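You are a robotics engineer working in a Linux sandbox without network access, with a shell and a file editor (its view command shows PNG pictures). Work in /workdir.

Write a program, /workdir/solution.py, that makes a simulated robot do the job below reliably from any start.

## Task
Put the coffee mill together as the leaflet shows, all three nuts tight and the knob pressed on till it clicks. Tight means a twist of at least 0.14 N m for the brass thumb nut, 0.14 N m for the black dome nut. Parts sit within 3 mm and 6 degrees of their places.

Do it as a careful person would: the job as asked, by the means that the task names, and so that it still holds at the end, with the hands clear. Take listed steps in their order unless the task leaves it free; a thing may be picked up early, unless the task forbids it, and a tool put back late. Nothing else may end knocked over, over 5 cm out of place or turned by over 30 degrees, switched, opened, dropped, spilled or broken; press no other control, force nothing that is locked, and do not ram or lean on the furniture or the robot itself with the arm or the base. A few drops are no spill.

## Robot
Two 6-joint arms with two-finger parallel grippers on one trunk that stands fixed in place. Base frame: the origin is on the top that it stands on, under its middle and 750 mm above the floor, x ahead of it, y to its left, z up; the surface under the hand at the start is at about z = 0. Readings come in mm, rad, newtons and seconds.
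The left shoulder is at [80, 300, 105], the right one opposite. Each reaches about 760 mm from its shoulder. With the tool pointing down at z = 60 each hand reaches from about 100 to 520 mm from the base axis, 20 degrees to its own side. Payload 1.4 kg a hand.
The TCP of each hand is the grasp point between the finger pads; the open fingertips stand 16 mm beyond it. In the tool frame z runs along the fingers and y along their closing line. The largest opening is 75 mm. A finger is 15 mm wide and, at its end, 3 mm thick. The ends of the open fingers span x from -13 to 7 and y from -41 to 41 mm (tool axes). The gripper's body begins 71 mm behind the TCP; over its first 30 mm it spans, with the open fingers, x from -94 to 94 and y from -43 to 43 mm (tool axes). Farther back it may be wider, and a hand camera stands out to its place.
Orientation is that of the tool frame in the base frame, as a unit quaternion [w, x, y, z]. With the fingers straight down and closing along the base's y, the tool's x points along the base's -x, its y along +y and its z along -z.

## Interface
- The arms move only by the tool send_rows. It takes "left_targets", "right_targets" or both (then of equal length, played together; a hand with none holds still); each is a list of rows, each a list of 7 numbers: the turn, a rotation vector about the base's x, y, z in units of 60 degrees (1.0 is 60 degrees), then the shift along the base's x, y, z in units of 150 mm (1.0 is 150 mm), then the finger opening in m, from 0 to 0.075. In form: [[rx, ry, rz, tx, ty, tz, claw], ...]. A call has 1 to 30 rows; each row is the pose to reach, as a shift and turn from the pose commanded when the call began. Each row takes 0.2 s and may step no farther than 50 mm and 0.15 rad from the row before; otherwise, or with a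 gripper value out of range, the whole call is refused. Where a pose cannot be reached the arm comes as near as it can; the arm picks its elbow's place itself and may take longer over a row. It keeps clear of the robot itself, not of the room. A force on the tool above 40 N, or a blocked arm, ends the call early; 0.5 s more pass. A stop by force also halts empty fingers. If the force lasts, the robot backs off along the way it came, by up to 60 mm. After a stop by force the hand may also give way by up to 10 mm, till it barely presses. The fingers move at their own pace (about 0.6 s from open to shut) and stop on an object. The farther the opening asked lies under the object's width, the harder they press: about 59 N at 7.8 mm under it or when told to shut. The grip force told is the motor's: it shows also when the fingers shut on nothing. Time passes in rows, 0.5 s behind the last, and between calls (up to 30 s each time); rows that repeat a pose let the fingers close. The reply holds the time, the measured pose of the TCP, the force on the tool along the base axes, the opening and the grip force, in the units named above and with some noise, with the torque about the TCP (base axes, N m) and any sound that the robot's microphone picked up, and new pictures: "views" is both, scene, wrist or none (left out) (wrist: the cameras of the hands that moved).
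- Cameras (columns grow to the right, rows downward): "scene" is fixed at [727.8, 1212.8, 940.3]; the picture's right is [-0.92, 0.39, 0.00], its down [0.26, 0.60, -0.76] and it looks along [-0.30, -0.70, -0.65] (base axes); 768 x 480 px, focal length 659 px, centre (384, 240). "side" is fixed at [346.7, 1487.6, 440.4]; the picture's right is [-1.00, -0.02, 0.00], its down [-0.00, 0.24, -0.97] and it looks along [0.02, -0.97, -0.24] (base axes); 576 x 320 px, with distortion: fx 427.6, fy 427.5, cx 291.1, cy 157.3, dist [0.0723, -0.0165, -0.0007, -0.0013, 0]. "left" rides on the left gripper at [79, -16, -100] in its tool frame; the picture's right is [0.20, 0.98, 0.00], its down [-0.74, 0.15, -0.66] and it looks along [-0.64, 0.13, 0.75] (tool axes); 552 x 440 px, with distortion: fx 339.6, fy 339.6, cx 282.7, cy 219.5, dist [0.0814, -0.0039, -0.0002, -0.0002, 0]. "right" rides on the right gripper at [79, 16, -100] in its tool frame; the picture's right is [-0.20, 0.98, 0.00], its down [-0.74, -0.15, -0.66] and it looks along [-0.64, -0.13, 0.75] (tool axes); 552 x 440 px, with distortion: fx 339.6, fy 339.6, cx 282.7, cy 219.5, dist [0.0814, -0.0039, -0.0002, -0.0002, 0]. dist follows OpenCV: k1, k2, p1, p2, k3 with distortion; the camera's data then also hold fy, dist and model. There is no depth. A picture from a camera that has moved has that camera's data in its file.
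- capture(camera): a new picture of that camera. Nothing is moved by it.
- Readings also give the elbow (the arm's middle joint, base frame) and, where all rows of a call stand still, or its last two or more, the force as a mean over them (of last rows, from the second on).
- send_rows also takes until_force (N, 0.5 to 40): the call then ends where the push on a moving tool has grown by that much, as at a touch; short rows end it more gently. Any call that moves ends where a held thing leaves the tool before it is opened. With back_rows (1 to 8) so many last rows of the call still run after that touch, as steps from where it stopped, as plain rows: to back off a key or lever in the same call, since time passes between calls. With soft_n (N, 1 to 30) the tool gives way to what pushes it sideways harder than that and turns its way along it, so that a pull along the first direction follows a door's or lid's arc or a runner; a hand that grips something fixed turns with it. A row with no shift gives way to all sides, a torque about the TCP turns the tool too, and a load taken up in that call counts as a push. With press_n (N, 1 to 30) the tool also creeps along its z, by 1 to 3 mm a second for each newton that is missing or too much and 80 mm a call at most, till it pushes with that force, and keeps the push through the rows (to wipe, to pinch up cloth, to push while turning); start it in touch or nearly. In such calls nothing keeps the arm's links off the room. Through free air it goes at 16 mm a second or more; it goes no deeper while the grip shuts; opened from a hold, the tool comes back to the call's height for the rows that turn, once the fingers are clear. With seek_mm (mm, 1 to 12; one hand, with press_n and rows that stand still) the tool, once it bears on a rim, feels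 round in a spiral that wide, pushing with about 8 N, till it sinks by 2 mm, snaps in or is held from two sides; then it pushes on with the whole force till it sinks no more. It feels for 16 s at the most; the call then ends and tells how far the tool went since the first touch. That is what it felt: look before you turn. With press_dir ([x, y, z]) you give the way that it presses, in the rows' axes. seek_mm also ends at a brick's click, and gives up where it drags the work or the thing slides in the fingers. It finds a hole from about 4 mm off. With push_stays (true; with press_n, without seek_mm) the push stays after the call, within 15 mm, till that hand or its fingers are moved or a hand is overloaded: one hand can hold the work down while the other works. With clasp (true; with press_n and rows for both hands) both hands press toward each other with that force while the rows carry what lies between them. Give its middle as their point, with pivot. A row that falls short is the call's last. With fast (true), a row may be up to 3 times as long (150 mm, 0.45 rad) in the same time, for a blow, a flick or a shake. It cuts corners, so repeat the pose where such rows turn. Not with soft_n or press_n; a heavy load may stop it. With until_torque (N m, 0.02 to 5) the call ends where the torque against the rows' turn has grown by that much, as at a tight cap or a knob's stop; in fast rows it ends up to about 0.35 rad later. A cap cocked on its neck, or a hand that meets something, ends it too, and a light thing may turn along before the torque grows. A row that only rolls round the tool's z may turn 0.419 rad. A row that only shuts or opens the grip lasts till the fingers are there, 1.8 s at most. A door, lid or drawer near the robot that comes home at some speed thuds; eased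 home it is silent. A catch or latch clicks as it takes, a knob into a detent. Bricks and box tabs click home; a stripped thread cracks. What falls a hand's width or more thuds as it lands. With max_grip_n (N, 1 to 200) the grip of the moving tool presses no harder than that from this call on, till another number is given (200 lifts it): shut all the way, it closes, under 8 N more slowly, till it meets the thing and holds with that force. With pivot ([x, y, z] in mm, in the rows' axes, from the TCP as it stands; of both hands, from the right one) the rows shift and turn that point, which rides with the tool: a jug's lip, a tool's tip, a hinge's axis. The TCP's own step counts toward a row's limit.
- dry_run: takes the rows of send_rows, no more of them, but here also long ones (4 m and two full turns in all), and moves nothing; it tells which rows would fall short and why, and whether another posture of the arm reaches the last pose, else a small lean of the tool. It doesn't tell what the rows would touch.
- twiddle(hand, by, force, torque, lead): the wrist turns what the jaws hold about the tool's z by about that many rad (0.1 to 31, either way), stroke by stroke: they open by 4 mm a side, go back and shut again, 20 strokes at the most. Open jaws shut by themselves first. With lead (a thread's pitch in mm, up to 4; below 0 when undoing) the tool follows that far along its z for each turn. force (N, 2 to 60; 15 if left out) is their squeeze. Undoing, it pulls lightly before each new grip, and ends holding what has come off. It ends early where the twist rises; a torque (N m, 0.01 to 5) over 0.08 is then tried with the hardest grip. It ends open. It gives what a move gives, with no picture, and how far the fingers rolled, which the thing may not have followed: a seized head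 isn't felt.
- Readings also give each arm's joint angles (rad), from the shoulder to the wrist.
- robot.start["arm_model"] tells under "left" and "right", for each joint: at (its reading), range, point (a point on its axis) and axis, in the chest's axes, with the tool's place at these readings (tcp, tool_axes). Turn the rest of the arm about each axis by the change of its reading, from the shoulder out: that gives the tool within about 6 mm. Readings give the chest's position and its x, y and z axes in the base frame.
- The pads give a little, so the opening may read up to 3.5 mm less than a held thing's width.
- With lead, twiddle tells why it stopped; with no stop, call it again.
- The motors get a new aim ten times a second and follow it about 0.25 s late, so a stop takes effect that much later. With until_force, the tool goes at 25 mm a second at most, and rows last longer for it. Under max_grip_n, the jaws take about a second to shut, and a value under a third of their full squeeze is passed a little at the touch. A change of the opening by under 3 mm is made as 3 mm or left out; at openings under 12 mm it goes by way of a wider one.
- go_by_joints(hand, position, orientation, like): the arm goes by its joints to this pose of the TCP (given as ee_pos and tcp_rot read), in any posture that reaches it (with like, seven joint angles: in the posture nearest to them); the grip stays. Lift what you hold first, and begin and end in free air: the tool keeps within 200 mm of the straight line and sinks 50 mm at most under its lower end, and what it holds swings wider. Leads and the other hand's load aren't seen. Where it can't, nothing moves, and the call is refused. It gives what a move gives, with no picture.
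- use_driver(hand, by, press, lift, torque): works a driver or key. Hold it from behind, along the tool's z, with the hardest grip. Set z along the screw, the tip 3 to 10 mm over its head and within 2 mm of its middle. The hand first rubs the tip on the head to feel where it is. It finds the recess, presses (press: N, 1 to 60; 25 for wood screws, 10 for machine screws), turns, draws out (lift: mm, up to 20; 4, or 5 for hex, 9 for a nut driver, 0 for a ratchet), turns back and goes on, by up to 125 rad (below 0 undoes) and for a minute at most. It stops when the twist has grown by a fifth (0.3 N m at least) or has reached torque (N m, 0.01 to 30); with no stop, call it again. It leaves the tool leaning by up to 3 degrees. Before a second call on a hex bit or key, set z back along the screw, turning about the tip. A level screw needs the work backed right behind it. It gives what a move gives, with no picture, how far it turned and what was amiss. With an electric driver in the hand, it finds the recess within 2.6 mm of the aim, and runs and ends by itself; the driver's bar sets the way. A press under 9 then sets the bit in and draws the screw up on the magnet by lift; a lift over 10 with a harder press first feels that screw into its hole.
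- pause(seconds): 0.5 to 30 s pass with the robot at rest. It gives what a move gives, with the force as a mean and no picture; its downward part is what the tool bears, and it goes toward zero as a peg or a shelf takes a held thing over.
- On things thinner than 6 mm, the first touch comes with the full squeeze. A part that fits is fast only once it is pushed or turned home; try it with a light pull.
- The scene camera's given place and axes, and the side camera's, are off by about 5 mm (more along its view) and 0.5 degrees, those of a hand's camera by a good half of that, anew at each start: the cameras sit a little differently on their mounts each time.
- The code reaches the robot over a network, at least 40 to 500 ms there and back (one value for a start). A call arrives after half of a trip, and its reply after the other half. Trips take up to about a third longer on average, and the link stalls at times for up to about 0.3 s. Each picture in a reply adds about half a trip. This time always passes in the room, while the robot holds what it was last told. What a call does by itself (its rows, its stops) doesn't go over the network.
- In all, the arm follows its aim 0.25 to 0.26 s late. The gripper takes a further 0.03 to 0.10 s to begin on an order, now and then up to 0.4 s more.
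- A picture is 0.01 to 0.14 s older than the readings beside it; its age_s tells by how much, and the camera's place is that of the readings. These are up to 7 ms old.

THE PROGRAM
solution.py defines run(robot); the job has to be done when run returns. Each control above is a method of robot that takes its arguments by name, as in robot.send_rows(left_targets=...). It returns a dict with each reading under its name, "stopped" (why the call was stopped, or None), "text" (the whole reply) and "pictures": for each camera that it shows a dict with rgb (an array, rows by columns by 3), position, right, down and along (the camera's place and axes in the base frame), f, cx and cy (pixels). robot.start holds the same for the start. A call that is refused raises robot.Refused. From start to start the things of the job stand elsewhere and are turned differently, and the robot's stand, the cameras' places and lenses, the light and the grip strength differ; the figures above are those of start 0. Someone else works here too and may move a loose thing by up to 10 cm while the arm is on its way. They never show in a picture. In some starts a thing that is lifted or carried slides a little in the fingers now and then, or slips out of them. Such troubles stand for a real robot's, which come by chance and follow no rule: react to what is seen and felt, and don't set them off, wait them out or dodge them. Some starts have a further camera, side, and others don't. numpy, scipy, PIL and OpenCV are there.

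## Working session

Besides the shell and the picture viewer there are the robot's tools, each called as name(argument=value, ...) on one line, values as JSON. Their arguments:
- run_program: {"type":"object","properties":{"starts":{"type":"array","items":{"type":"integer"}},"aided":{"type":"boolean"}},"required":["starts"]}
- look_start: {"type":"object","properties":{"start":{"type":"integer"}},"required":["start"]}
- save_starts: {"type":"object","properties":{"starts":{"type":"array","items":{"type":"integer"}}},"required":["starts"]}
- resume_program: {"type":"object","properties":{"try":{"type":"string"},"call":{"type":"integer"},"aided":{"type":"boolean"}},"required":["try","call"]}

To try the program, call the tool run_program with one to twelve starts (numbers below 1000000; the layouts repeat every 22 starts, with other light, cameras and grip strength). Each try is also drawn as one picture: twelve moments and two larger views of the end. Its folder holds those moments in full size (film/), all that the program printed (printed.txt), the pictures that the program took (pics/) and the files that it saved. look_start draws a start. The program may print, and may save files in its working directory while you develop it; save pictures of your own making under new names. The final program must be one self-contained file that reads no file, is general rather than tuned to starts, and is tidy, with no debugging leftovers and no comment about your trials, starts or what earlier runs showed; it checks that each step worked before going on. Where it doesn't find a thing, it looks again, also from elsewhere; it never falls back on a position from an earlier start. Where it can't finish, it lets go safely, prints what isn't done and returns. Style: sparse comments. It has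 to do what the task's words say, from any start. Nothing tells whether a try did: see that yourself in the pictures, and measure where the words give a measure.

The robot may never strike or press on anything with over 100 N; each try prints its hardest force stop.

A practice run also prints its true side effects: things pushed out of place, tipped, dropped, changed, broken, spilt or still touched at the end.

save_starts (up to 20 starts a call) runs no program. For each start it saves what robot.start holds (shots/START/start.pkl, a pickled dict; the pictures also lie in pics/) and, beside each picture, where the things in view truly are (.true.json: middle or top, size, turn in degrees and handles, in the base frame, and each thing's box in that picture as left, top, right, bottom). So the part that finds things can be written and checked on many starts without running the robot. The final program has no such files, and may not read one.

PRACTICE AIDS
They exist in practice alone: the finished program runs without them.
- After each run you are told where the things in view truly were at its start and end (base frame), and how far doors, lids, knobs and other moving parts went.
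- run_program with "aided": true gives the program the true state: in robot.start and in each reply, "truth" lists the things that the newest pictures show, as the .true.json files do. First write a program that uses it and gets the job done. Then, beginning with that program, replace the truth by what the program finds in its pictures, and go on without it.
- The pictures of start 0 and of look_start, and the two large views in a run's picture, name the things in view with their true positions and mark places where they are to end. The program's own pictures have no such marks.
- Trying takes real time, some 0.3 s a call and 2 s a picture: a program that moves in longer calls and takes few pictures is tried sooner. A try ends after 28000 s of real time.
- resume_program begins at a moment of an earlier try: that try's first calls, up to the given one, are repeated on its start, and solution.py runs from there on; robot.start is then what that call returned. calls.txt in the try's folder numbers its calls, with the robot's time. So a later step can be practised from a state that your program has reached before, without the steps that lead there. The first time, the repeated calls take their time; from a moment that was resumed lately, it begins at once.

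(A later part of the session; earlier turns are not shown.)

```bash
cd /workdir; cat src/50_arm.py
```

```text
# ---------------------------------------------------------------- the arms

DOWN = np.diag([-1.0, 1.0, -1.0])
UPPER, FORE, CROOK = 264.03, math.hypot(244.98, 60.03), math.atan2(60.03, 244.98)
FLANGE = pose((-44, 0, -166.3), DOWN)
STIFFNESS = vec(80, 80, 80, 10.5, 10.5, 10) * 1000
FRICTION = vec(2, 3, 4, 4, 4, 5) / 1000
LEVER = vec(350, 350, 350, 240, 170, 90)
WANDER = about((0, 0, -80), spread(0.9, 0.25))
FREE = np.inf
RAISED = vec(0, -0.42, 1.3, 1.4, 0, 0)


class Stuck(Exception):
    """A step could not be done."""


def links(q):
    a, b, c, d = rz(q[0]), ry(q[1]), ry(q[2] - PI / 2), ry(q[3] - PI / 2)
    return [pose(a[:, 0] * 20, a), pose(b[:, 2] * UPPER, b), pose(c @ (244.98, 0, 60.03), c), pose(d[:, 2] * -74, d),
            pose(R=rx(q[4])), pose(R=rz(q[5])) @ FLANGE]


def sag_terms(q):
    """Rows of: link, axis and how much of each unknown sag this posture brings about."""
    lean, fore = q[1] + q[2] + q[3] - PI, math.sin(q[1] + q[2] - CROOK)
    return [(0, 2, q[0]), (1, 1, math.sin(q[1])), (1, 1, fore), (2, 1, fore), (3, 1, math.sin(lean)),
            (4, 0, math.cos(lean) * math.sin(q[4]))]


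def hand_turn(heading, lean=0.0, bank=0.0):
    """Tool axes for fingers that point down, leant forward along the heading and banked across it."""
    return rz(heading) @ ry(-lean) @ rz(bank) @ DOWN


def quaternion_turn(q):
    return Rotation.from_quat(np.roll(q, -1)).as_matrix()


class Arm:
    """One arm. Joint values q are as read; poses are where the tool truly is believed to be."""

    def __init__(self, robot, name, belief):
        self.robot, self.name, self.belief = robot, name, belief
        self.side = 1 if name == "left" else -1
        start = robot.start
        model = start["arm_model"][name]
        self.base = pose(np.add(start["chest position"], [*model["point"][0][:2], 0]).round())
        self.lo, self.hi = np.sort([self.from_readings(v) for v in np.transpose(model["range"])], 0)
        self.lo[2] = CROOK + 0.12
        self.errors = [belief.add(spread(mm, deg)) for mm, deg in (
            ((7, 7, 3), (0.5, 0.8, 1.3)), ((4, 1, 2), (0.3, 1.3, 0.3)), (2, (0.3, 1.3, 0.3)),
            ((3, 1, 2), (0.3, 2.2, 0.3)), (1.5, (2.2, 0.3, 0.3)), (1, (0.3, 0.3, 2.2)), ((1.5, 1.5, 3), 0.3))]
        self.sag = belief.add(spread(vec(0.25, 0.6, 0.5) * DEG, (0.5, 0.6, 0.6)))
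        self.wander = belief.add(WANDER)
        self.read(start)
        self.aim, self.bias, self.visited, self.opening = self.q, np.zeros(6), self.q, OPEN
        self.held, self.held_width, self.load, self.heard = None, 0.0, 0.0, ""
        self.rest = RAISED + vec(1.1 if name == "left" else -0.5, 0, 0, 0, 0, 0)
        mount = inv(self.forward(self.q)) @ Picture(start["pictures"][name]).given
        self.mount = belief.add(spread((1.9, 1.9, 3.5), 0.35), mount)

    def from_readings(self, j):
        return vec(-self.side * j[0], j[1], j[3], j[4], self.side * (j[5] - PI / 2), self.side * j[6])

    def read(self, reply):
        q = self.from_readings(reply[self.name + "_joint angles"])
        J = self.jacobian(q)[:3]
        miss = np.subtract(reply[self.name + "_ee_pos"], self.forward(q)[:3, 3])
        self.q = q + J.T @ np.linalg.solve(J @ J.T + 1e4 * np.eye(3), miss)
        self.width, self.squeeze = reply[self.name + "_width"], reply[self.name + "_grip_force"]
        self.force = np.array(reply.get(self.name + "_mean force", reply[self.name + "_force"]))
        self.torque = np.array(reply[self.name + "_torque"])

    def frames(self, q, corrected=False):
        T, out = self.base, []
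        bend = np.zeros((7, 3))
        if corrected:
            for (link, axis, share), size in zip(sag_terms(q), self.sag.total):
                bend[link, axis] += share * size
        for k, link in enumerate(links(q) + [np.eye(4)]):
            if corrected:
                T = T @ self.errors[k].T @ pose(R=rot(bend[k])) if k < 5 else T @ self.errors[k].T
            out.append(T)
            T = T @ link
        return out

    def forward(self, q):
        return self.frames(q)[-1]

    def jacobian(self, q, point=None):
        frames = np.array(self.frames(q))
        axes = frames[range(6), :3, (2, 1, 1, 1, 0, 2)]
        point = frames[-1, :3, 3] if point is None else point
        return np.vstack([np.cross(axes, point - frames[:6, :3, 3]).T, axes.T])

    def backward(self, T):
        """Joint values of the flawless arm for a pose, or for an array of poses."""
        M = T[..., :3, :3] * (-1, 1, -1)
        x, y, z = np.moveaxis(T[..., :3, 3] + M @ (44, 0, 166.3) - self.base[:3, 3], -1, 0)
        swing = np.arctan2(y, x)
        c, s = np.cos(swing)[..., None], np.sin(swing)[..., None]
        ahead, across = c * M[..., 0, :] + s * M[..., 1, :], c * M[..., 1, :] - s * M[..., 0, :]
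        lean = np.arctan2(ahead[..., 2], M[..., 2, 2])
        x, z = np.hypot(x, y) - 20 + 74 * np.sin(lean), z + 74 * np.cos(lean)
        far = np.clip(np.hypot(x, z), 60, UPPER + FORE - 1e-3)
        shoulder = np.arctan2(x, z) - np.arccos((UPPER ** 2 + far ** 2 - FORE ** 2) / (2 * UPPER * far))
        elbow = PI + CROOK - np.arccos((UPPER ** 2 + FORE ** 2 - far ** 2) / (2 * UPPER * FORE))
        return np.stack([swing, shoulder, elbow, lean + PI - shoulder - elbow,
                         -np.arcsin(np.clip(across[..., 2], -1, 1)), np.arctan2(across[..., 0], across[..., 1])], -1)

    def leeway(self, q):
        """How far the joints are from their limits, and the wrist from passing over the base."""
        fore = q[..., 1] + q[..., 2]
        out = UPPER * np.sin(q[..., 1]) + FORE * np.sin(fore - CROOK) + 74 * np.sin(fore + q[..., 3])
        return np.minimum(np.minimum(q - self.lo, self.hi - q).min(-1), (out - 20) / 250)

    def strain(self, q):
        """How awkward a posture is; infinite near the joints' limits."""
        leeway = self.leeway(q)
        cost = 0.15 * q[..., 5] ** 2 + 0.6 * q[..., 4] ** 2 + 0.04 / np.maximum(leeway, 0.01)
        return np.where(leeway > 0.04, cost, np.inf)

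    def place(self, q):
        return self.frames(q, True)[-1] @ self.wander.T

    def solve(self, T, margin=0.02):
        """The joint values that bring the tool to T, or None."""
        guess = T
        for n in range(3):
            q = self.backward(guess)
            if self.leeway(q) < margin - (0.2, 0.02, 0)[n]:
                return None
            if n < 2:
                guess = T @ inv(self.place(q)) @ self.forward(q)
        return q

    def nearest(self, T, within=6.0):
        """The joint values that bring the tool to T, or else within so many mm of it; or None."""
        q, limits = self.solve(T, 0.005), (self.lo + 0.006, self.hi - 0.006)
        if q is not None:
            return q
        best = least_squares(lambda v: twist(self.place(v), T) * (1, 1, 1, 80, 80, 80),
                             np.clip(self.backward(T), *limits), bounds=limits, max_nfev=15)
        return best.x if norm(best.fun) < within else None

    def tool(self):
        moved = norm((self.q - self.visited) * LEVER)
        self.belief.fade(self.wander, math.exp(-moved / 700), WANDER)
        self.visited = self.q
        frames = self.frames(self.q, True)
        U, back = Uncertain(frames[-1]), inv(frames[-1])
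        for node, T in zip(self.errors, frames):
            U.J[:, node.at] = adjoint(back @ T)
        for k, (link, axis, share) in enumerate(sag_terms(self.q)):
            U.J[:, self.sag.at.start + k] = share * U.J[:, self.errors[link].at.start + 3 + axis]
        return U @ self.wander.value()

    def camera(self):
        return self.tool() @ self.mount.value()

    @property
    def T(self):
        return self.place(self.q)

    def rows(self, aims, openings=None):
        rows, origin = [], self.forward(self.aim)
        for q, opening in zip(aims, openings or [self.opening] * len(aims)):
            T = self.forward(q)
            turn, shift = rotvec(T[:3, :3] @ origin[:3, :3].T) / (60 * DEG), (T[:3, 3] - origin[:3, 3]) / 150
            rows.append([*map(float, turn), *map(float, shift), opening / 1000])
        return {self.name + "_targets": rows}

    def allowed(self, path, opening):
        """Whether the robot's own check lets the arm through these joint values, coming from above."""
        top = RAISED + path[0] * (1, 0, 0, 0, 0, 1)
        aims = [*np.linspace(self.aim, top, 6)[1:], *np.linspace(top, path[0], 5)[1:], *path[1:]]
        return "meet" not in self.robot.dry_run(**self.rows(aims, [min(opening + 8, OPEN)] * len(aims)))["text"]

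    def send(self, aims, openings=None, **options):
        """Play joint aims as rows. False if the call ended early."""
        aims = [np.clip(q, self.lo + 0.004, self.hi - 0.004) for q in aims]
        reply = self.robot.send_rows(**self.rows(aims, openings), **options)
        self.read(reply)
        self.aim, self.opening = aims[-1], openings[-1] if openings else self.opening
        self.heard += reply["text"]
        whole = not reply["stopped"] and "out of reach" not in reply["text"]
        if not whole:
            self.anchor(self.q + self.lead(self.q))
        if self.held and not self.holds:
            raise Stuck(f"the {self.held.name} slipped out of the fingers")
        return whole

    @property
    def holds(self):
        return bool(self.held) and abs(self.width - self.held_width) < min(5, 0.6 * self.held_width)

    def anchor(self, q):
        """Go to joint values by an absolute command, so that the aim is known exactly."""
        q = np.clip(q, self.lo + 0.01, self.hi - 0.01)
        T = self.forward(q)
        like = [-self.side * q[0], q[1], 0, q[2], q[3], self.side * q[4] + PI / 2, self.side * q[5]]
        turn = np.roll(Rotation.from_matrix(T[:3, :3]).as_quat(), 1)
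        try:
            self.read(self.robot.go_by_joints(hand=self.name, position=T[:3, 3].tolist(), orientation=turn.tolist(),
                                              like=[float(v) for v in like]))
            self.aim = q
        except self.robot.Refused:
            self.aim = self.q

    def play(self, aims, pace=40.0, **options):
        """Go through joint aims, at most `pace` mm a row."""
        rows, q = [], self.aim
        for goal in aims:
            n = max(1, math.ceil(norm((goal - q) * LEVER) / (1.5 * pace)))
            while True:
                way = [q + (goal - q) * k / n for k in range(n + 1)]
                poses = [self.forward(v) for v in way]
                steps = np.array([twist(a, b) for a, b in zip(poses, poses[1:])])
                worst = max(np.linalg.norm(steps[:, :3], axis=1).max() / pace,
                            np.linalg.norm(steps[:, 3:], axis=1).max() / min(0.14, 0.04 + pace / 100))
                if worst <= 1:
                    break
                n = max(n + 1, math.ceil(n * worst))
            rows, q = rows + way[1:], goal
        rows.append(rows[-1])
        return all(self.send(rows[k:k + 30], **options) for k in range(0, len(rows), 30))

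    def lead(self, q):
        """How far the aim must lead the joints to bear the load."""
        return self.bias + (self.jacobian(q)[2] * self.load / STIFFNESS if self.load else 0)

    def follow(self, path, pace=40.0, **options):
        """Go through joint values, aiming past each by what friction and load hold back."""
        aims = [b + self.lead(b) + FRICTION * np.tanh((b - a) / 0.002) for a, b in zip([self.q] + path, path)]
        return self.play(aims, pace, **options)

    def straight(self, start, goal, gap, within):
        """Joint values along the straight way between two poses, or None."""
        w = rotvec(goal[:3, :3] @ start[:3, :3].T)
        d = goal[:3, 3] - start[:3, 3]
        n = max(1, math.ceil(max(norm(d), 150 * norm(w)) / gap))
        path = []
        for k in range(1, n + 1):
            path.append(self.nearest(pose(start[:3, 3] + d * k / n, rot(w * k / n) @ start[:3, :3]), within))
            if path[-1] is None:
                return None
        return path

    def line(self, goal, pace=12.0, within=6.0):
        path = self.straight(self.T, goal, max(pace, 6.0) * 0.95, within)
        if path is None:
            raise Stuck(f"the {self.name} hand cannot reach")
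        return self.follow(path, pace)

    def miss(self, goal, point):
        return apply(goal, point) - apply(self.T, point)

    def settle(self, goal, within=0.5, point=(0, 0, 10), tries=3, counts=(1, 1, 1)):
        """Nudge the aim till a point of the tool is where the goal has it, along the axes that count."""
        for _ in range(tries):
            q = self.nearest(goal, 3)
            if q is None or norm(self.miss(goal, point) * counts) < within and norm(twist(self.T, goal)[3:]) < 0.02:
                return
            error = np.clip(q - self.q, -0.03, 0.03)
            lead = np.clip(self.aim - self.q, -0.05, 0.05)
            wanted = self.bias + 0.7 * FRICTION * np.tanh(error / 0.001)
            lead = np.where((wanted - lead) * error > 0, wanted, lead)
            if not self.play([self.q + lead + 0.8 * error]):
                return
            self.bias = np.clip(self.bias + 0.15 * (self.aim - self.q - self.bias), -0.03, 0.03)

    def yielded(self, q, force, point):
        """How far the aim must lead the joints to press with this force at a point of the tool."""
        return force @ self.jacobian(q, apply(self.forward(q), point))[:3] / STIFFNESS

    def jaws(self, opening, force=200):
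        self.send([self.aim] * 4, [float(min(max(opening, 0.0), OPEN))] * 4, max_grip_n=force)
```

```bash
cd /workdir; cat src/60_world.py
```

```text
# ---------------------------------------------------------------- the table and what is on it

SEEN = 0.56
ON_TABLE = spread((3, 3, 0.1), (0.1, 0.1, 3))
SKIN = finger_skin()
MAST = 52.0
MAST_LINE = vec(0, 0, 70), vec(-162, 0, 540)
GAZES = [rx(0.29) @ ry(aside) for aside in (0, 0.22, -0.22, 0.42, -0.42)]
MIDWAY = vec(0, -0.18, 1.5, 1.33, 0, 0)


class Thing:
    """A part, or the easel. Its pose counts from its parent: an arm, another thing or the table (None)."""

    def __init__(self, belief, name, solid):
        self.belief, self.name, self.kind, self.solid = belief, name, name.split()[0], solid
        self.node, self.parent, self.known, self.done = belief.add(ON_TABLE), None, False, False
        self.slack, self.hint, self.fast = ON_TABLE, None, False
        self.height = solid.hi[2] + 14 * (name == "spindle")
        self.skin = solid.P[np.unique(np.round(solid.P / 6), axis=0, return_index=True)[1]]

    def tool(self):
        return self.node.value() if self.parent is None else self.parent.tool() @ self.node.value()

    @property
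    def T(self):
        return self.node.T if self.parent is None else self.parent.T @ self.node.T

    @property
    def middle(self):
        return apply(self.T, self.solid.middle)

    @property
    def top(self):
        return apply(self.T, self.solid.hull)[:, 2].max()

    def hang(self, parent, slack):
        U = self.tool()
        self.belief.assign(self.node, U if parent is None else parent.tool().inverse() @ U)
        self.parent, self.slack = parent, slack

    def put(self, T, cov, parent=None, slack=ON_TABLE):
        self.belief.reset(self.node, T, cov)
        self.parent, self.slack, self.known = parent, slack, True

    def lay(self, T, mm):
        """Note that it lies on the table about as T has it."""
        T = self.solid.resting(*apply(T, self.solid.middle)[:2], self.solid.level(T))
        self.put(T, self.solid.sliding(T, mm, 4), None, self.solid.sliding(T, 3, 4))
        self.done = False

    def lose(self, near):
        self.hang(None, ON_TABLE)
        self.known, self.hint = False, near

    @property
    def root(self):
        return self.parent.root if isinstance(self.parent, Thing) else self

    def on(self, other):
        return self is other or isinstance(self.parent, Thing) and self.parent.on(other)


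def balls(arm, q, width):
    """Middles and radii of balls that cover an arm; the hand's come first, and their number."""
    frames = arm.frames(q, True)
    y, half = -17.0 * arm.side, max(32.0, width / 2 + 8)
    hand = [(a, b, -79, 19) for a in (-78, -55, -32, -10) for b in np.linspace(-half, half, 5)]
    hand += [(87, y, -107, 21), (50, y, -112, 10), (15, y, -118, 10), (-44, 0, -118, 32), (-44, 0, -160, 32)]
    fingers = [np.c_[(SKIN + (0, width / 2, 0)) * (1, s, 1), np.zeros(len(SKIN))] for s in (1, -1)]
    hand = np.vstack(fingers + [hand])
    shoulder, elbow, wrist = (frames[k][:3, 3] for k in (1, 2, 3))
    P = np.vstack([apply(frames[6] @ arm.wander.T, hand[:, :3]), apply(frames[4], [(45, 0, 0), (70, 0, 0), (0, 0, 38)]),
                   np.linspace(wrist, elbow, 6), np.linspace(elbow, shoulder, 6)[1:4]])
    return P, np.r_[hand[:, 3], 33, 33, 33, 38, [42] * 8], len(hand) + 2


def outer_balls(arm, q, width):
    P, r, _ = balls(arm, q, width)
    some = (r > 0) | (np.arange(len(r)) % 5 == 0)
    return np.vstack([np.c_[P[some], np.maximum(r[some], 5)], [*arm.base[:3, 3], 60]])


def apart(a, b):
    return (cdist(a[:, :3], b[:, :3]) - a[:, 3:] - b[:, 3]).min()


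def segment_distance(P, a, b):
    t = np.clip((P - a) @ (b - a) / ((b - a) @ (b - a)), 0, 1)
    return np.linalg.norm(P - a - t[:, None] * (b - a), axis=1)


def explore(arm, ends, free, rng):
    """Grow random trees of postures from both ends till they meet. Gives the way after the first end, or None."""
    trees = [[(q, [q])] for q in ends]

    def grow(tree, goal, most):
        q, way = min(tree, key=lambda node: norm((node[0] - goal) * LEVER))
        new = q + (goal - q) * min(1.0, most / (norm((goal - q) * LEVER) + 1e-6))
        if arm.leeway(new) > min(0.02, arm.leeway(q)) and free(q, new):
            tree.append((new, way + [new]))
            return True
        return False

    for n in range(900):
        tree, other = trees[n % 2], trees[1 - n % 2]
        goal = RAISED + (ends[0] + (ends[1] - ends[0]) * rng.random()) * (1, 0, 0, 0, 0, 1)
        goal = (goal if n % 6 < 4 else ends[n % 2]) + rng.normal(size=6) * 130 / LEVER
        if grow(tree, goal, rng.uniform(30, 130)) and grow(other, tree[-1][0], np.inf):
            way = trees[0][-1][1] + trees[1][-1][1][-2::-1]
            for k in range(len(way) - 2, 0, -1):
                if norm((way[k + 1] - way[k - 1]) * LEVER) < 260 and free(way[k - 1], way[k + 1]):
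                    del way[k]
            return way[1:]
    return None


class World:
    def __init__(self, robot):
        self.robot, self.belief, self.solids = robot, Belief(), kit()
        self.left, self.right = self.arms = [Arm(robot, name, self.belief) for name in ("left", "right")]
        names = ["easel", "body", "drawer", "hopper", "lid", "block", "spindle", "crank", "ring", "wheel", "knob",
                 "dome", "nut 1", "nut 2"]
        self.things = {name: Thing(self.belief, name, self.solids[name.split()[0]]) for name in names}
        self.scene = self.belief.add(spread((4, 4, 8), 0.5), Picture(robot.start["pictures"]["scene"]).given)
        self.fingers = [Solid([finger(s)], 2) for s in (1, -1)]
        self.slide = Solid([box(*SLIDE)], 8, 4)
        self.jaws = Solid([finger(1, OPEN), finger(-1, OPEN)], 1)
        self.jaws.keep_edges(self.jaws.P[:, 2] > np.where(self.jaws.P[:, 0] > 0, -48, -40))
        self.rng, self.table = np.random.default_rng(1), None

    def __getitem__(self, name):
        return self.things[name]

    def other(self, arm):
        return self.right if arm is self.left else self.left

    # ------------------------------------------------------------ room to move

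    def obstacles(self, arm=None, skip=()):
        """Solids and their poses; a fitted crank that has swung out of sight may be anywhere on its circle."""
        things = [t for t in self.things.values() if t not in skip and (arm is None or t.parent is not arm)]
        return [(t.solid, t.T) if t.known else (self.solids["sweep"], t.T) for t in things
                if t.known or t.done and t.name == "crank"]

    def floor(self):
        """The height up to which things may stand that haven't been found."""
        lost = [t for t in self.things.values() if not t.known and t.name != "easel"]
        riders = [t.top for t in self.things.values() if t.known and any(t.on(other) for other in lost)]
        return max([t.height for t in lost] + riders, default=0.0)

    def rooms(self, arm, path, width, load=None, obstacles=None, floor=None, alone=False):
        """For each posture, the least gap between the arm, with a load (thing, pose in the tool), and all else."""
        points, own, post = [], [], arm.base[:3, 3]
        for q in path:
            P, r, hand = balls(arm, q, width)
            if load:
                extra = apply(arm.place(q) @ load[1], load[0].skin)
                P, r, hand = np.vstack([extra, P]), np.r_[np.zeros(len(extra)), r], hand + len(extra)
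            own.append((np.minimum(segment_distance(P[:hand], post * (1, 1, 0), post) - 66,
                                   segment_distance(P[:hand], post, P[-4]) - 48) - r[:hand]).min())
            points.append(P)
        P, r = np.vstack(points), np.tile(r, len(path))
        gap = np.minimum(np.hypot(P[:, 0], P[:, 1]), segment_distance(P, *MAST_LINE)) - MAST
        floor, upper_arm = self.floor() if floor is None else floor, np.hypot(*(P - post).T[:2]) < 110
        gap = np.minimum(gap, P[:, 2] - np.where(upper_arm, min(floor, 120), floor))
        if self.table is not None:
            gap = np.minimum(gap, self.unknown(arm, P))
        other = self.other(arm)
        Q = outer_balls(other, other.rest if alone else other.q, other.width)
        near = np.all((P > Q[:, :3].min(0) - 150) & (P < Q[:, :3].max(0) + 150), 1)
        if near.any():
            gap[near] = np.minimum(gap[near], (cdist(P[near], Q[:, :3]) - Q[:, 3]).min(1) - 10)
        for solid, T in self.obstacles(arm) if obstacles is None else obstacles:
            near = np.linalg.norm(P - apply(T, solid.middle), axis=1) - r < solid.radius + 40
            if near.any():
                gap[near] = np.minimum(gap[near], solid.distance(apply(inv(T), P[near])))
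        return np.minimum((gap - r).reshape(len(path), -1).min(1), own)

    def unknown(self, arm, P):
        """How far points stay from where others' things may stand, beside ours, or a wall, behind the easel."""
        beyond, (x, y, _) = self.beyond_table(P), apply(inv(self["easel"].T), P).T
        wall = np.max([125 - y - 0.2 * np.abs(x), 45 - beyond, 262 - np.hypot(*(P - arm.base[:3, 3]).T[:2])], 0)
        return np.minimum(wall, np.maximum(170 - beyond, P[:, 2] - 135))

    def mark_table(self):
        """Take as the free table only what lies between the things that have been seen on it."""
        P = [apply(t.T, t.solid.hull)[:, :2] for t in self.things.values() if t.known]
        P += [circle(40, 8, *self.left.base[:2, 3]), circle(40)]
        self.table = ConvexHull(np.vstack(P + ([] if self.table is None else [self.table.points[self.table.vertices]])))

    def beyond_table(self, P):
        return (P[..., :2] @ self.table.equations[:, :2].T + self.table.equations[:, 2]).max(-1)

    def room(self, *arguments, **options):
        return self.rooms(*arguments, **options).min()

    def carried(self, arm):
        return arm.held and (arm.held, arm.held.node.T)

    def route(self, arm, goal, roam=False):
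        """Joint values to pass on the way to a goal; where the way is long, above all that is loose."""
        width, load, obstacles = max(arm.width, arm.opening), self.carried(arm), self.obstacles(arm)
        tops = [t.top for t in self.things.values() if t.known and not (t.done or t is arm.held or t.name == "easel")]
        height = np.clip(max(tops, default=0) + 16, 60, 135) if load else 135
        ends = np.array([arm.q, goal])
        have = self.rooms(arm, ends, width, load, obstacles) - 1.5

        def free(a, b):
            path = np.linspace(a, b, 2 + int(norm((b - a) * LEVER) / 18))
            need = np.minimum((have + slope * cdist(path * LEVER, ends * LEVER)).min(1), most)
            return np.all(self.rooms(arm, path, width, load, obstacles) > need)

        def raised(q):
            low, high = (v + q * (1, 0, 0, 0, 0, 1) for v in (MIDWAY, RAISED))
            return [q + (low - q) * t for t in (0, 0.1, 0.2, 0.3, 0.45, 0.7)] + list(np.linspace(low, high, 4))

        def aloft(q):
            T = arm.place(q)
            P = apply(T, [(0, 0, TIP), (87, 0, -107)])
            lowest = apply(T @ load[1], load[0].skin)[:, 2].min() if load else np.inf
            return min(P[0, 2], P[1, 2] - 21, lowest) > height

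        for slope, most in ((0.08, 20), (0.03, 12), (0, 5)):
            if norm((goal - arm.q) * LEVER) < 160 and free(arm.q, goal):
                return [goal]
            options = [[v for v in raised(q) if not roam and aloft(v) and free(q, v)] for q in ends]
            for (_, a), (_, b) in sorted(itertools.product(*map(enumerate, options)), key=lambda p: p[0][0] + p[1][0]):
                if free(a, b):
                    return [a, b, goal]
            way = explore(arm, ends, free, self.rng)
            if way:
                return way
        raise Stuck(f"no free way for the {arm.name} arm")

    def travel(self, arm, goal, alone=True):
        """Take the arm to joint values; the other arm first makes way unless both are at work."""
        if goal is None:
            raise Stuck(f"the {arm.name} hand cannot reach")
        if alone:
            self.park(self.other(arm))
        for attempt in range(4):
            way = self.route(arm, goal, attempt > 1)
            whole = arm.follow([b for a, b in zip([arm.q] + way, way[:-1]) if norm(b - a) > 0.01] + [goal])
            if whole or norm((goal - arm.q) * LEVER) < 25:
                return
        raise Stuck(f"the {arm.name} arm is held up")

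    def park(self, arm):
        if norm((arm.q - arm.rest) * LEVER) > 30:
            self.travel(arm, arm.rest, False)

    def open(self, arm, opening):
        """Set the empty fingers, once they are clear of everything."""
        for attempt in range(3):
            if min(self.room(arm, [arm.q], width) for width in np.linspace(arm.width, opening, 4)) > 5:
                break
            if attempt < 2:
                self.rise(arm, 25)
            else:
                self.park(arm)
        arm.jaws(opening)

    def rise(self, arm, height):
        """Lift the hand straight up, or as nearly so as the arm allows."""
        ways = (UP, unit(UP - arm.T[:3, 2]), -arm.T[:3, 2])
        for within, way, share in itertools.product((2, 12), ways, (1, 0.7)):
            path = arm.straight(arm.T, shifted(arm.T, way * height * share), 9, within)
            if path:
                arm.follow(path, 10)
                return

    def attach(self, arm, thing, point):
        """Note that the fingers have shut on a point of a thing, which centres and squares it."""
        thing.hang(arm, about(point, spread(1.2, 2.5)))
        arm.held, arm.held_width = thing, arm.width
        T = thing.node.T
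        at_point = inv(T) @ pose(apply(T, point))
        A = adjoint(at_point)
        self.belief.loosen(thing.node, A @ spread((0.4, 2, 0.3), (1.5, 0.5, 2)) @ A.T)
        U, axis = thing.node.value() @ at_point, T[:3, 2]
        square = pose(U.T[:3, 3] * (1, 0, 1), rot(np.cross(axis, unit(axis * (1, 0, 1)))))
        self.belief.tell(U, square, (FREE, 0.3, FREE), (1.0 if abs(axis[1]) < 0.2 else FREE, FREE, FREE))

    def spin(self, yaw):
        """Note that the spindle has been turned so that the crank points about this way."""
        node = self["spindle"].node
        node.T = node.T @ flat(0, 0, yaw - yaw_of(self["crank"].T))
        self.belief.loosen(node, spread(0.0, (0, 0, 10)))

    # ------------------------------------------------------------ looking

    def hands(self, camera, arm=None):
        """The grippers' parts as (solid, pose in the camera's axes, margin)."""
        found = []
        for a in self.arms:
            grow, tool = (0.6 if a is arm else 12), inv(camera) @ a.T
            found += [(f, tool @ pose((0, s * a.width / 2, 0)), grow) for f, s in zip(self.fingers, (1, -1))]
            found.append((self.slide, tool, grow))
        return found

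    def screens(self, camera, arm=None, skip=None):
        """All that may hide a thing."""
        return self.hands(camera, arm) + [(t.solid, inv(camera) @ t.T, -0.3 if t.parent or skip and skip.parent else 1.0)
                                          for t in self.things.values() if t.known and t is not skip]

    def measure(self, pic, camera, thing, arm=None, slack=None, need=SEEN):
        """Refine a thing's pose, and the camera's, on one picture. Gives the fit, or None."""
        slack = thing.slack if slack is None else slack
        U = camera().inverse() @ thing.tool()
        fit = locate(pic, thing.solid, U.T, self.belief.spread(U) + slack, self.screens(camera().T, arm, thing),
                     self.rng)
        if fit is None or fit.score < need * thing.solid.crisp:
            return None
        info, pull = fit.blunted()
        fit.moved = surprise(self.belief.spread(U), twist(U.T, fit.T), info, pull) > 18
        if fit.moved:
            self.belief.loosen(thing.node, slack)
        self.belief.update(U, fit.T, info, pull)
        return fit

    def snap(self, arm):
        return Picture(self.robot.capture(camera=arm.name)["pictures"][arm.name])

    def sight(self, pic, arm, thing):
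        """Measure a thing; where it isn't as expected, allow for a greater shift."""
        return (self.measure(pic, arm.camera, thing, arm) or
                self.measure(pic, arm.camera, thing, arm, 16 * thing.slack, SEEN + 0.08))

    def look(self, arm, *things, keen=()):
        """Take a picture and refine what the hand holds, then the given things, large ones first."""
        pic, things = self.snap(arm), sorted({*things, *keen} - {arm.held}, key=lambda t: (-t.solid.radius, t.name))
        fits = {arm.held: self.sight(pic, arm, arm.held)} if arm.held else {}
        for t in things:
            if t.known:
                fits[t] = self.sight(pic, arm, t) if t in keen else self.measure(pic, arm.camera, t, arm)
        return fits

    def near(self, point):
        return [t for t in self.things.values() if t.known and t.name != "easel" and not (t.done and t.name == "ring")
                and norm((t.middle - point) * (1, 1, 0.5)) < 130 + t.solid.radius]

    def watch(self, arm, part=None, surely=False):
        """Look at what the hand holds and, with a part given, at all that is joined to that."""
        root = part and part.root
        joined = [t for t in self.things.values() if t.on(root) and not (t.name == "ring" and self["hopper"].done)]
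        fits = self.look(arm, *joined, keen=[part] * surely)
        if surely:
            sought = root if part.name == "spindle" else part
            if not any(map(fits.get, joined if sought is root else [part])) and not self.check(arm, sought):
                raise Stuck(f"the {sought.name} is not where it was")

    def check(self, arm, thing):
        """Whether a thing is about where it was thought to be; if not, it counts as lost."""
        if self.look(arm, *self.near(thing.middle), keen=[thing]).get(thing):
            return True
        back, toward = arm.q, unit((thing.middle - arm.base[:3, 3]) * (1, 1, 0))
        riders = [t for t in self.things.values() if t.on(thing)]
        views = [self.vantage(arm, thing.middle, rz(side) @ toward - 1.2 * UP, 130 + thing.solid.radius, riders)
                 for side in (0.7, -0.7)]
        if thing.done and all(q is None for q in views):
            return True
        for q in views:
            if q is not None:
                self.travel(arm, q, False)
                if self.look(arm, *self.near(thing.middle), keen=[thing]).get(thing):
                    self.travel(arm, back, False)
                    return True
        if thing.parent is self["block"]:
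            thing.parent.lose(thing.parent.middle)
        thing.lose(thing.middle)
        return False

    def vantage(self, arm, point, wish, far=190.0, skip=()):
        """A posture from which the hand camera sees a point, looking as nearly along `wish` as it can."""
        n, noise = 30000, self.rng.normal
        ways = unit(unit(wish) + noise(size=(n, 3)) * self.rng.uniform(0, 0.7, (n, 1)))
        sides, times = unit(np.cross(ways, noise(size=(n, 3)))), 1 + np.abs(noise(0, 0.8, n))
        C = np.tile(np.eye(4), (n, 1, 1))
        C[:, :3] = np.stack([sides, np.cross(ways, sides), ways, point - ways * far * times[:, None]], 2)
        gaze = np.arange(n) % len(GAZES)
        T = C @ np.array([inv(arm.mount.T @ pose(R=R)) for R in GAZES])[gaze]
        cost = np.arccos(np.minimum(ways @ unit(wish), 1)) + 0.5 * times + 0.4 * T[:, 2, 2] + 0.2 * ((gaze + 1) // 2)
        cost += 0.15 * arm.strain(arm.backward(T))
        obstacles, load, blinds = self.obstacles(arm), self.carried(arm), self.obstacles(arm, skip)
        cramped = np.linalg.norm(np.stack([C, T])[..., :2, 3] - arm.base[:2, 3], axis=2).min(0) < 110
        cost[cramped | (ways[:, 2] > -0.35) | (T[:, 2, 3] < self.floor() + 25)] = np.inf
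        for k in np.argsort(cost)[:min(250, np.isfinite(cost).sum())]:
            before = blinds + ([(load[0].solid, T[k] @ load[1])] if load else [])
            if not any(solid.hides(apply(inv(at), [point]), apply(inv(at), C[k, :3, 3]))[0] for solid, at in before):
                q = arm.solve(T[k], 0.05)
                if q is not None and self.room(arm, [q], max(arm.width, arm.opening), load, obstacles) > 14:
                    return q
        return None

    def wake(self, arm):
        """Correct the hand camera's place by the outline of the open fingers, and lift the hand."""
        U, pic = arm.mount.value().inverse(), Picture(self.robot.start["pictures"][arm.name])
        fit = locate(pic, self.jaws, U.T, self.belief.spread(U) + spread(0.3, 0.1), (), self.rng)
        if fit and fit.score > 0.6:
            self.belief.update(U, fit.T, *fit.blunted())
        arm.anchor(arm.q)
        arm.follow([arm.q + (0, -0.15, -0.09, 0, 0, 0), RAISED + arm.q * (1, 0, 0, 0, 0, 0)])
```

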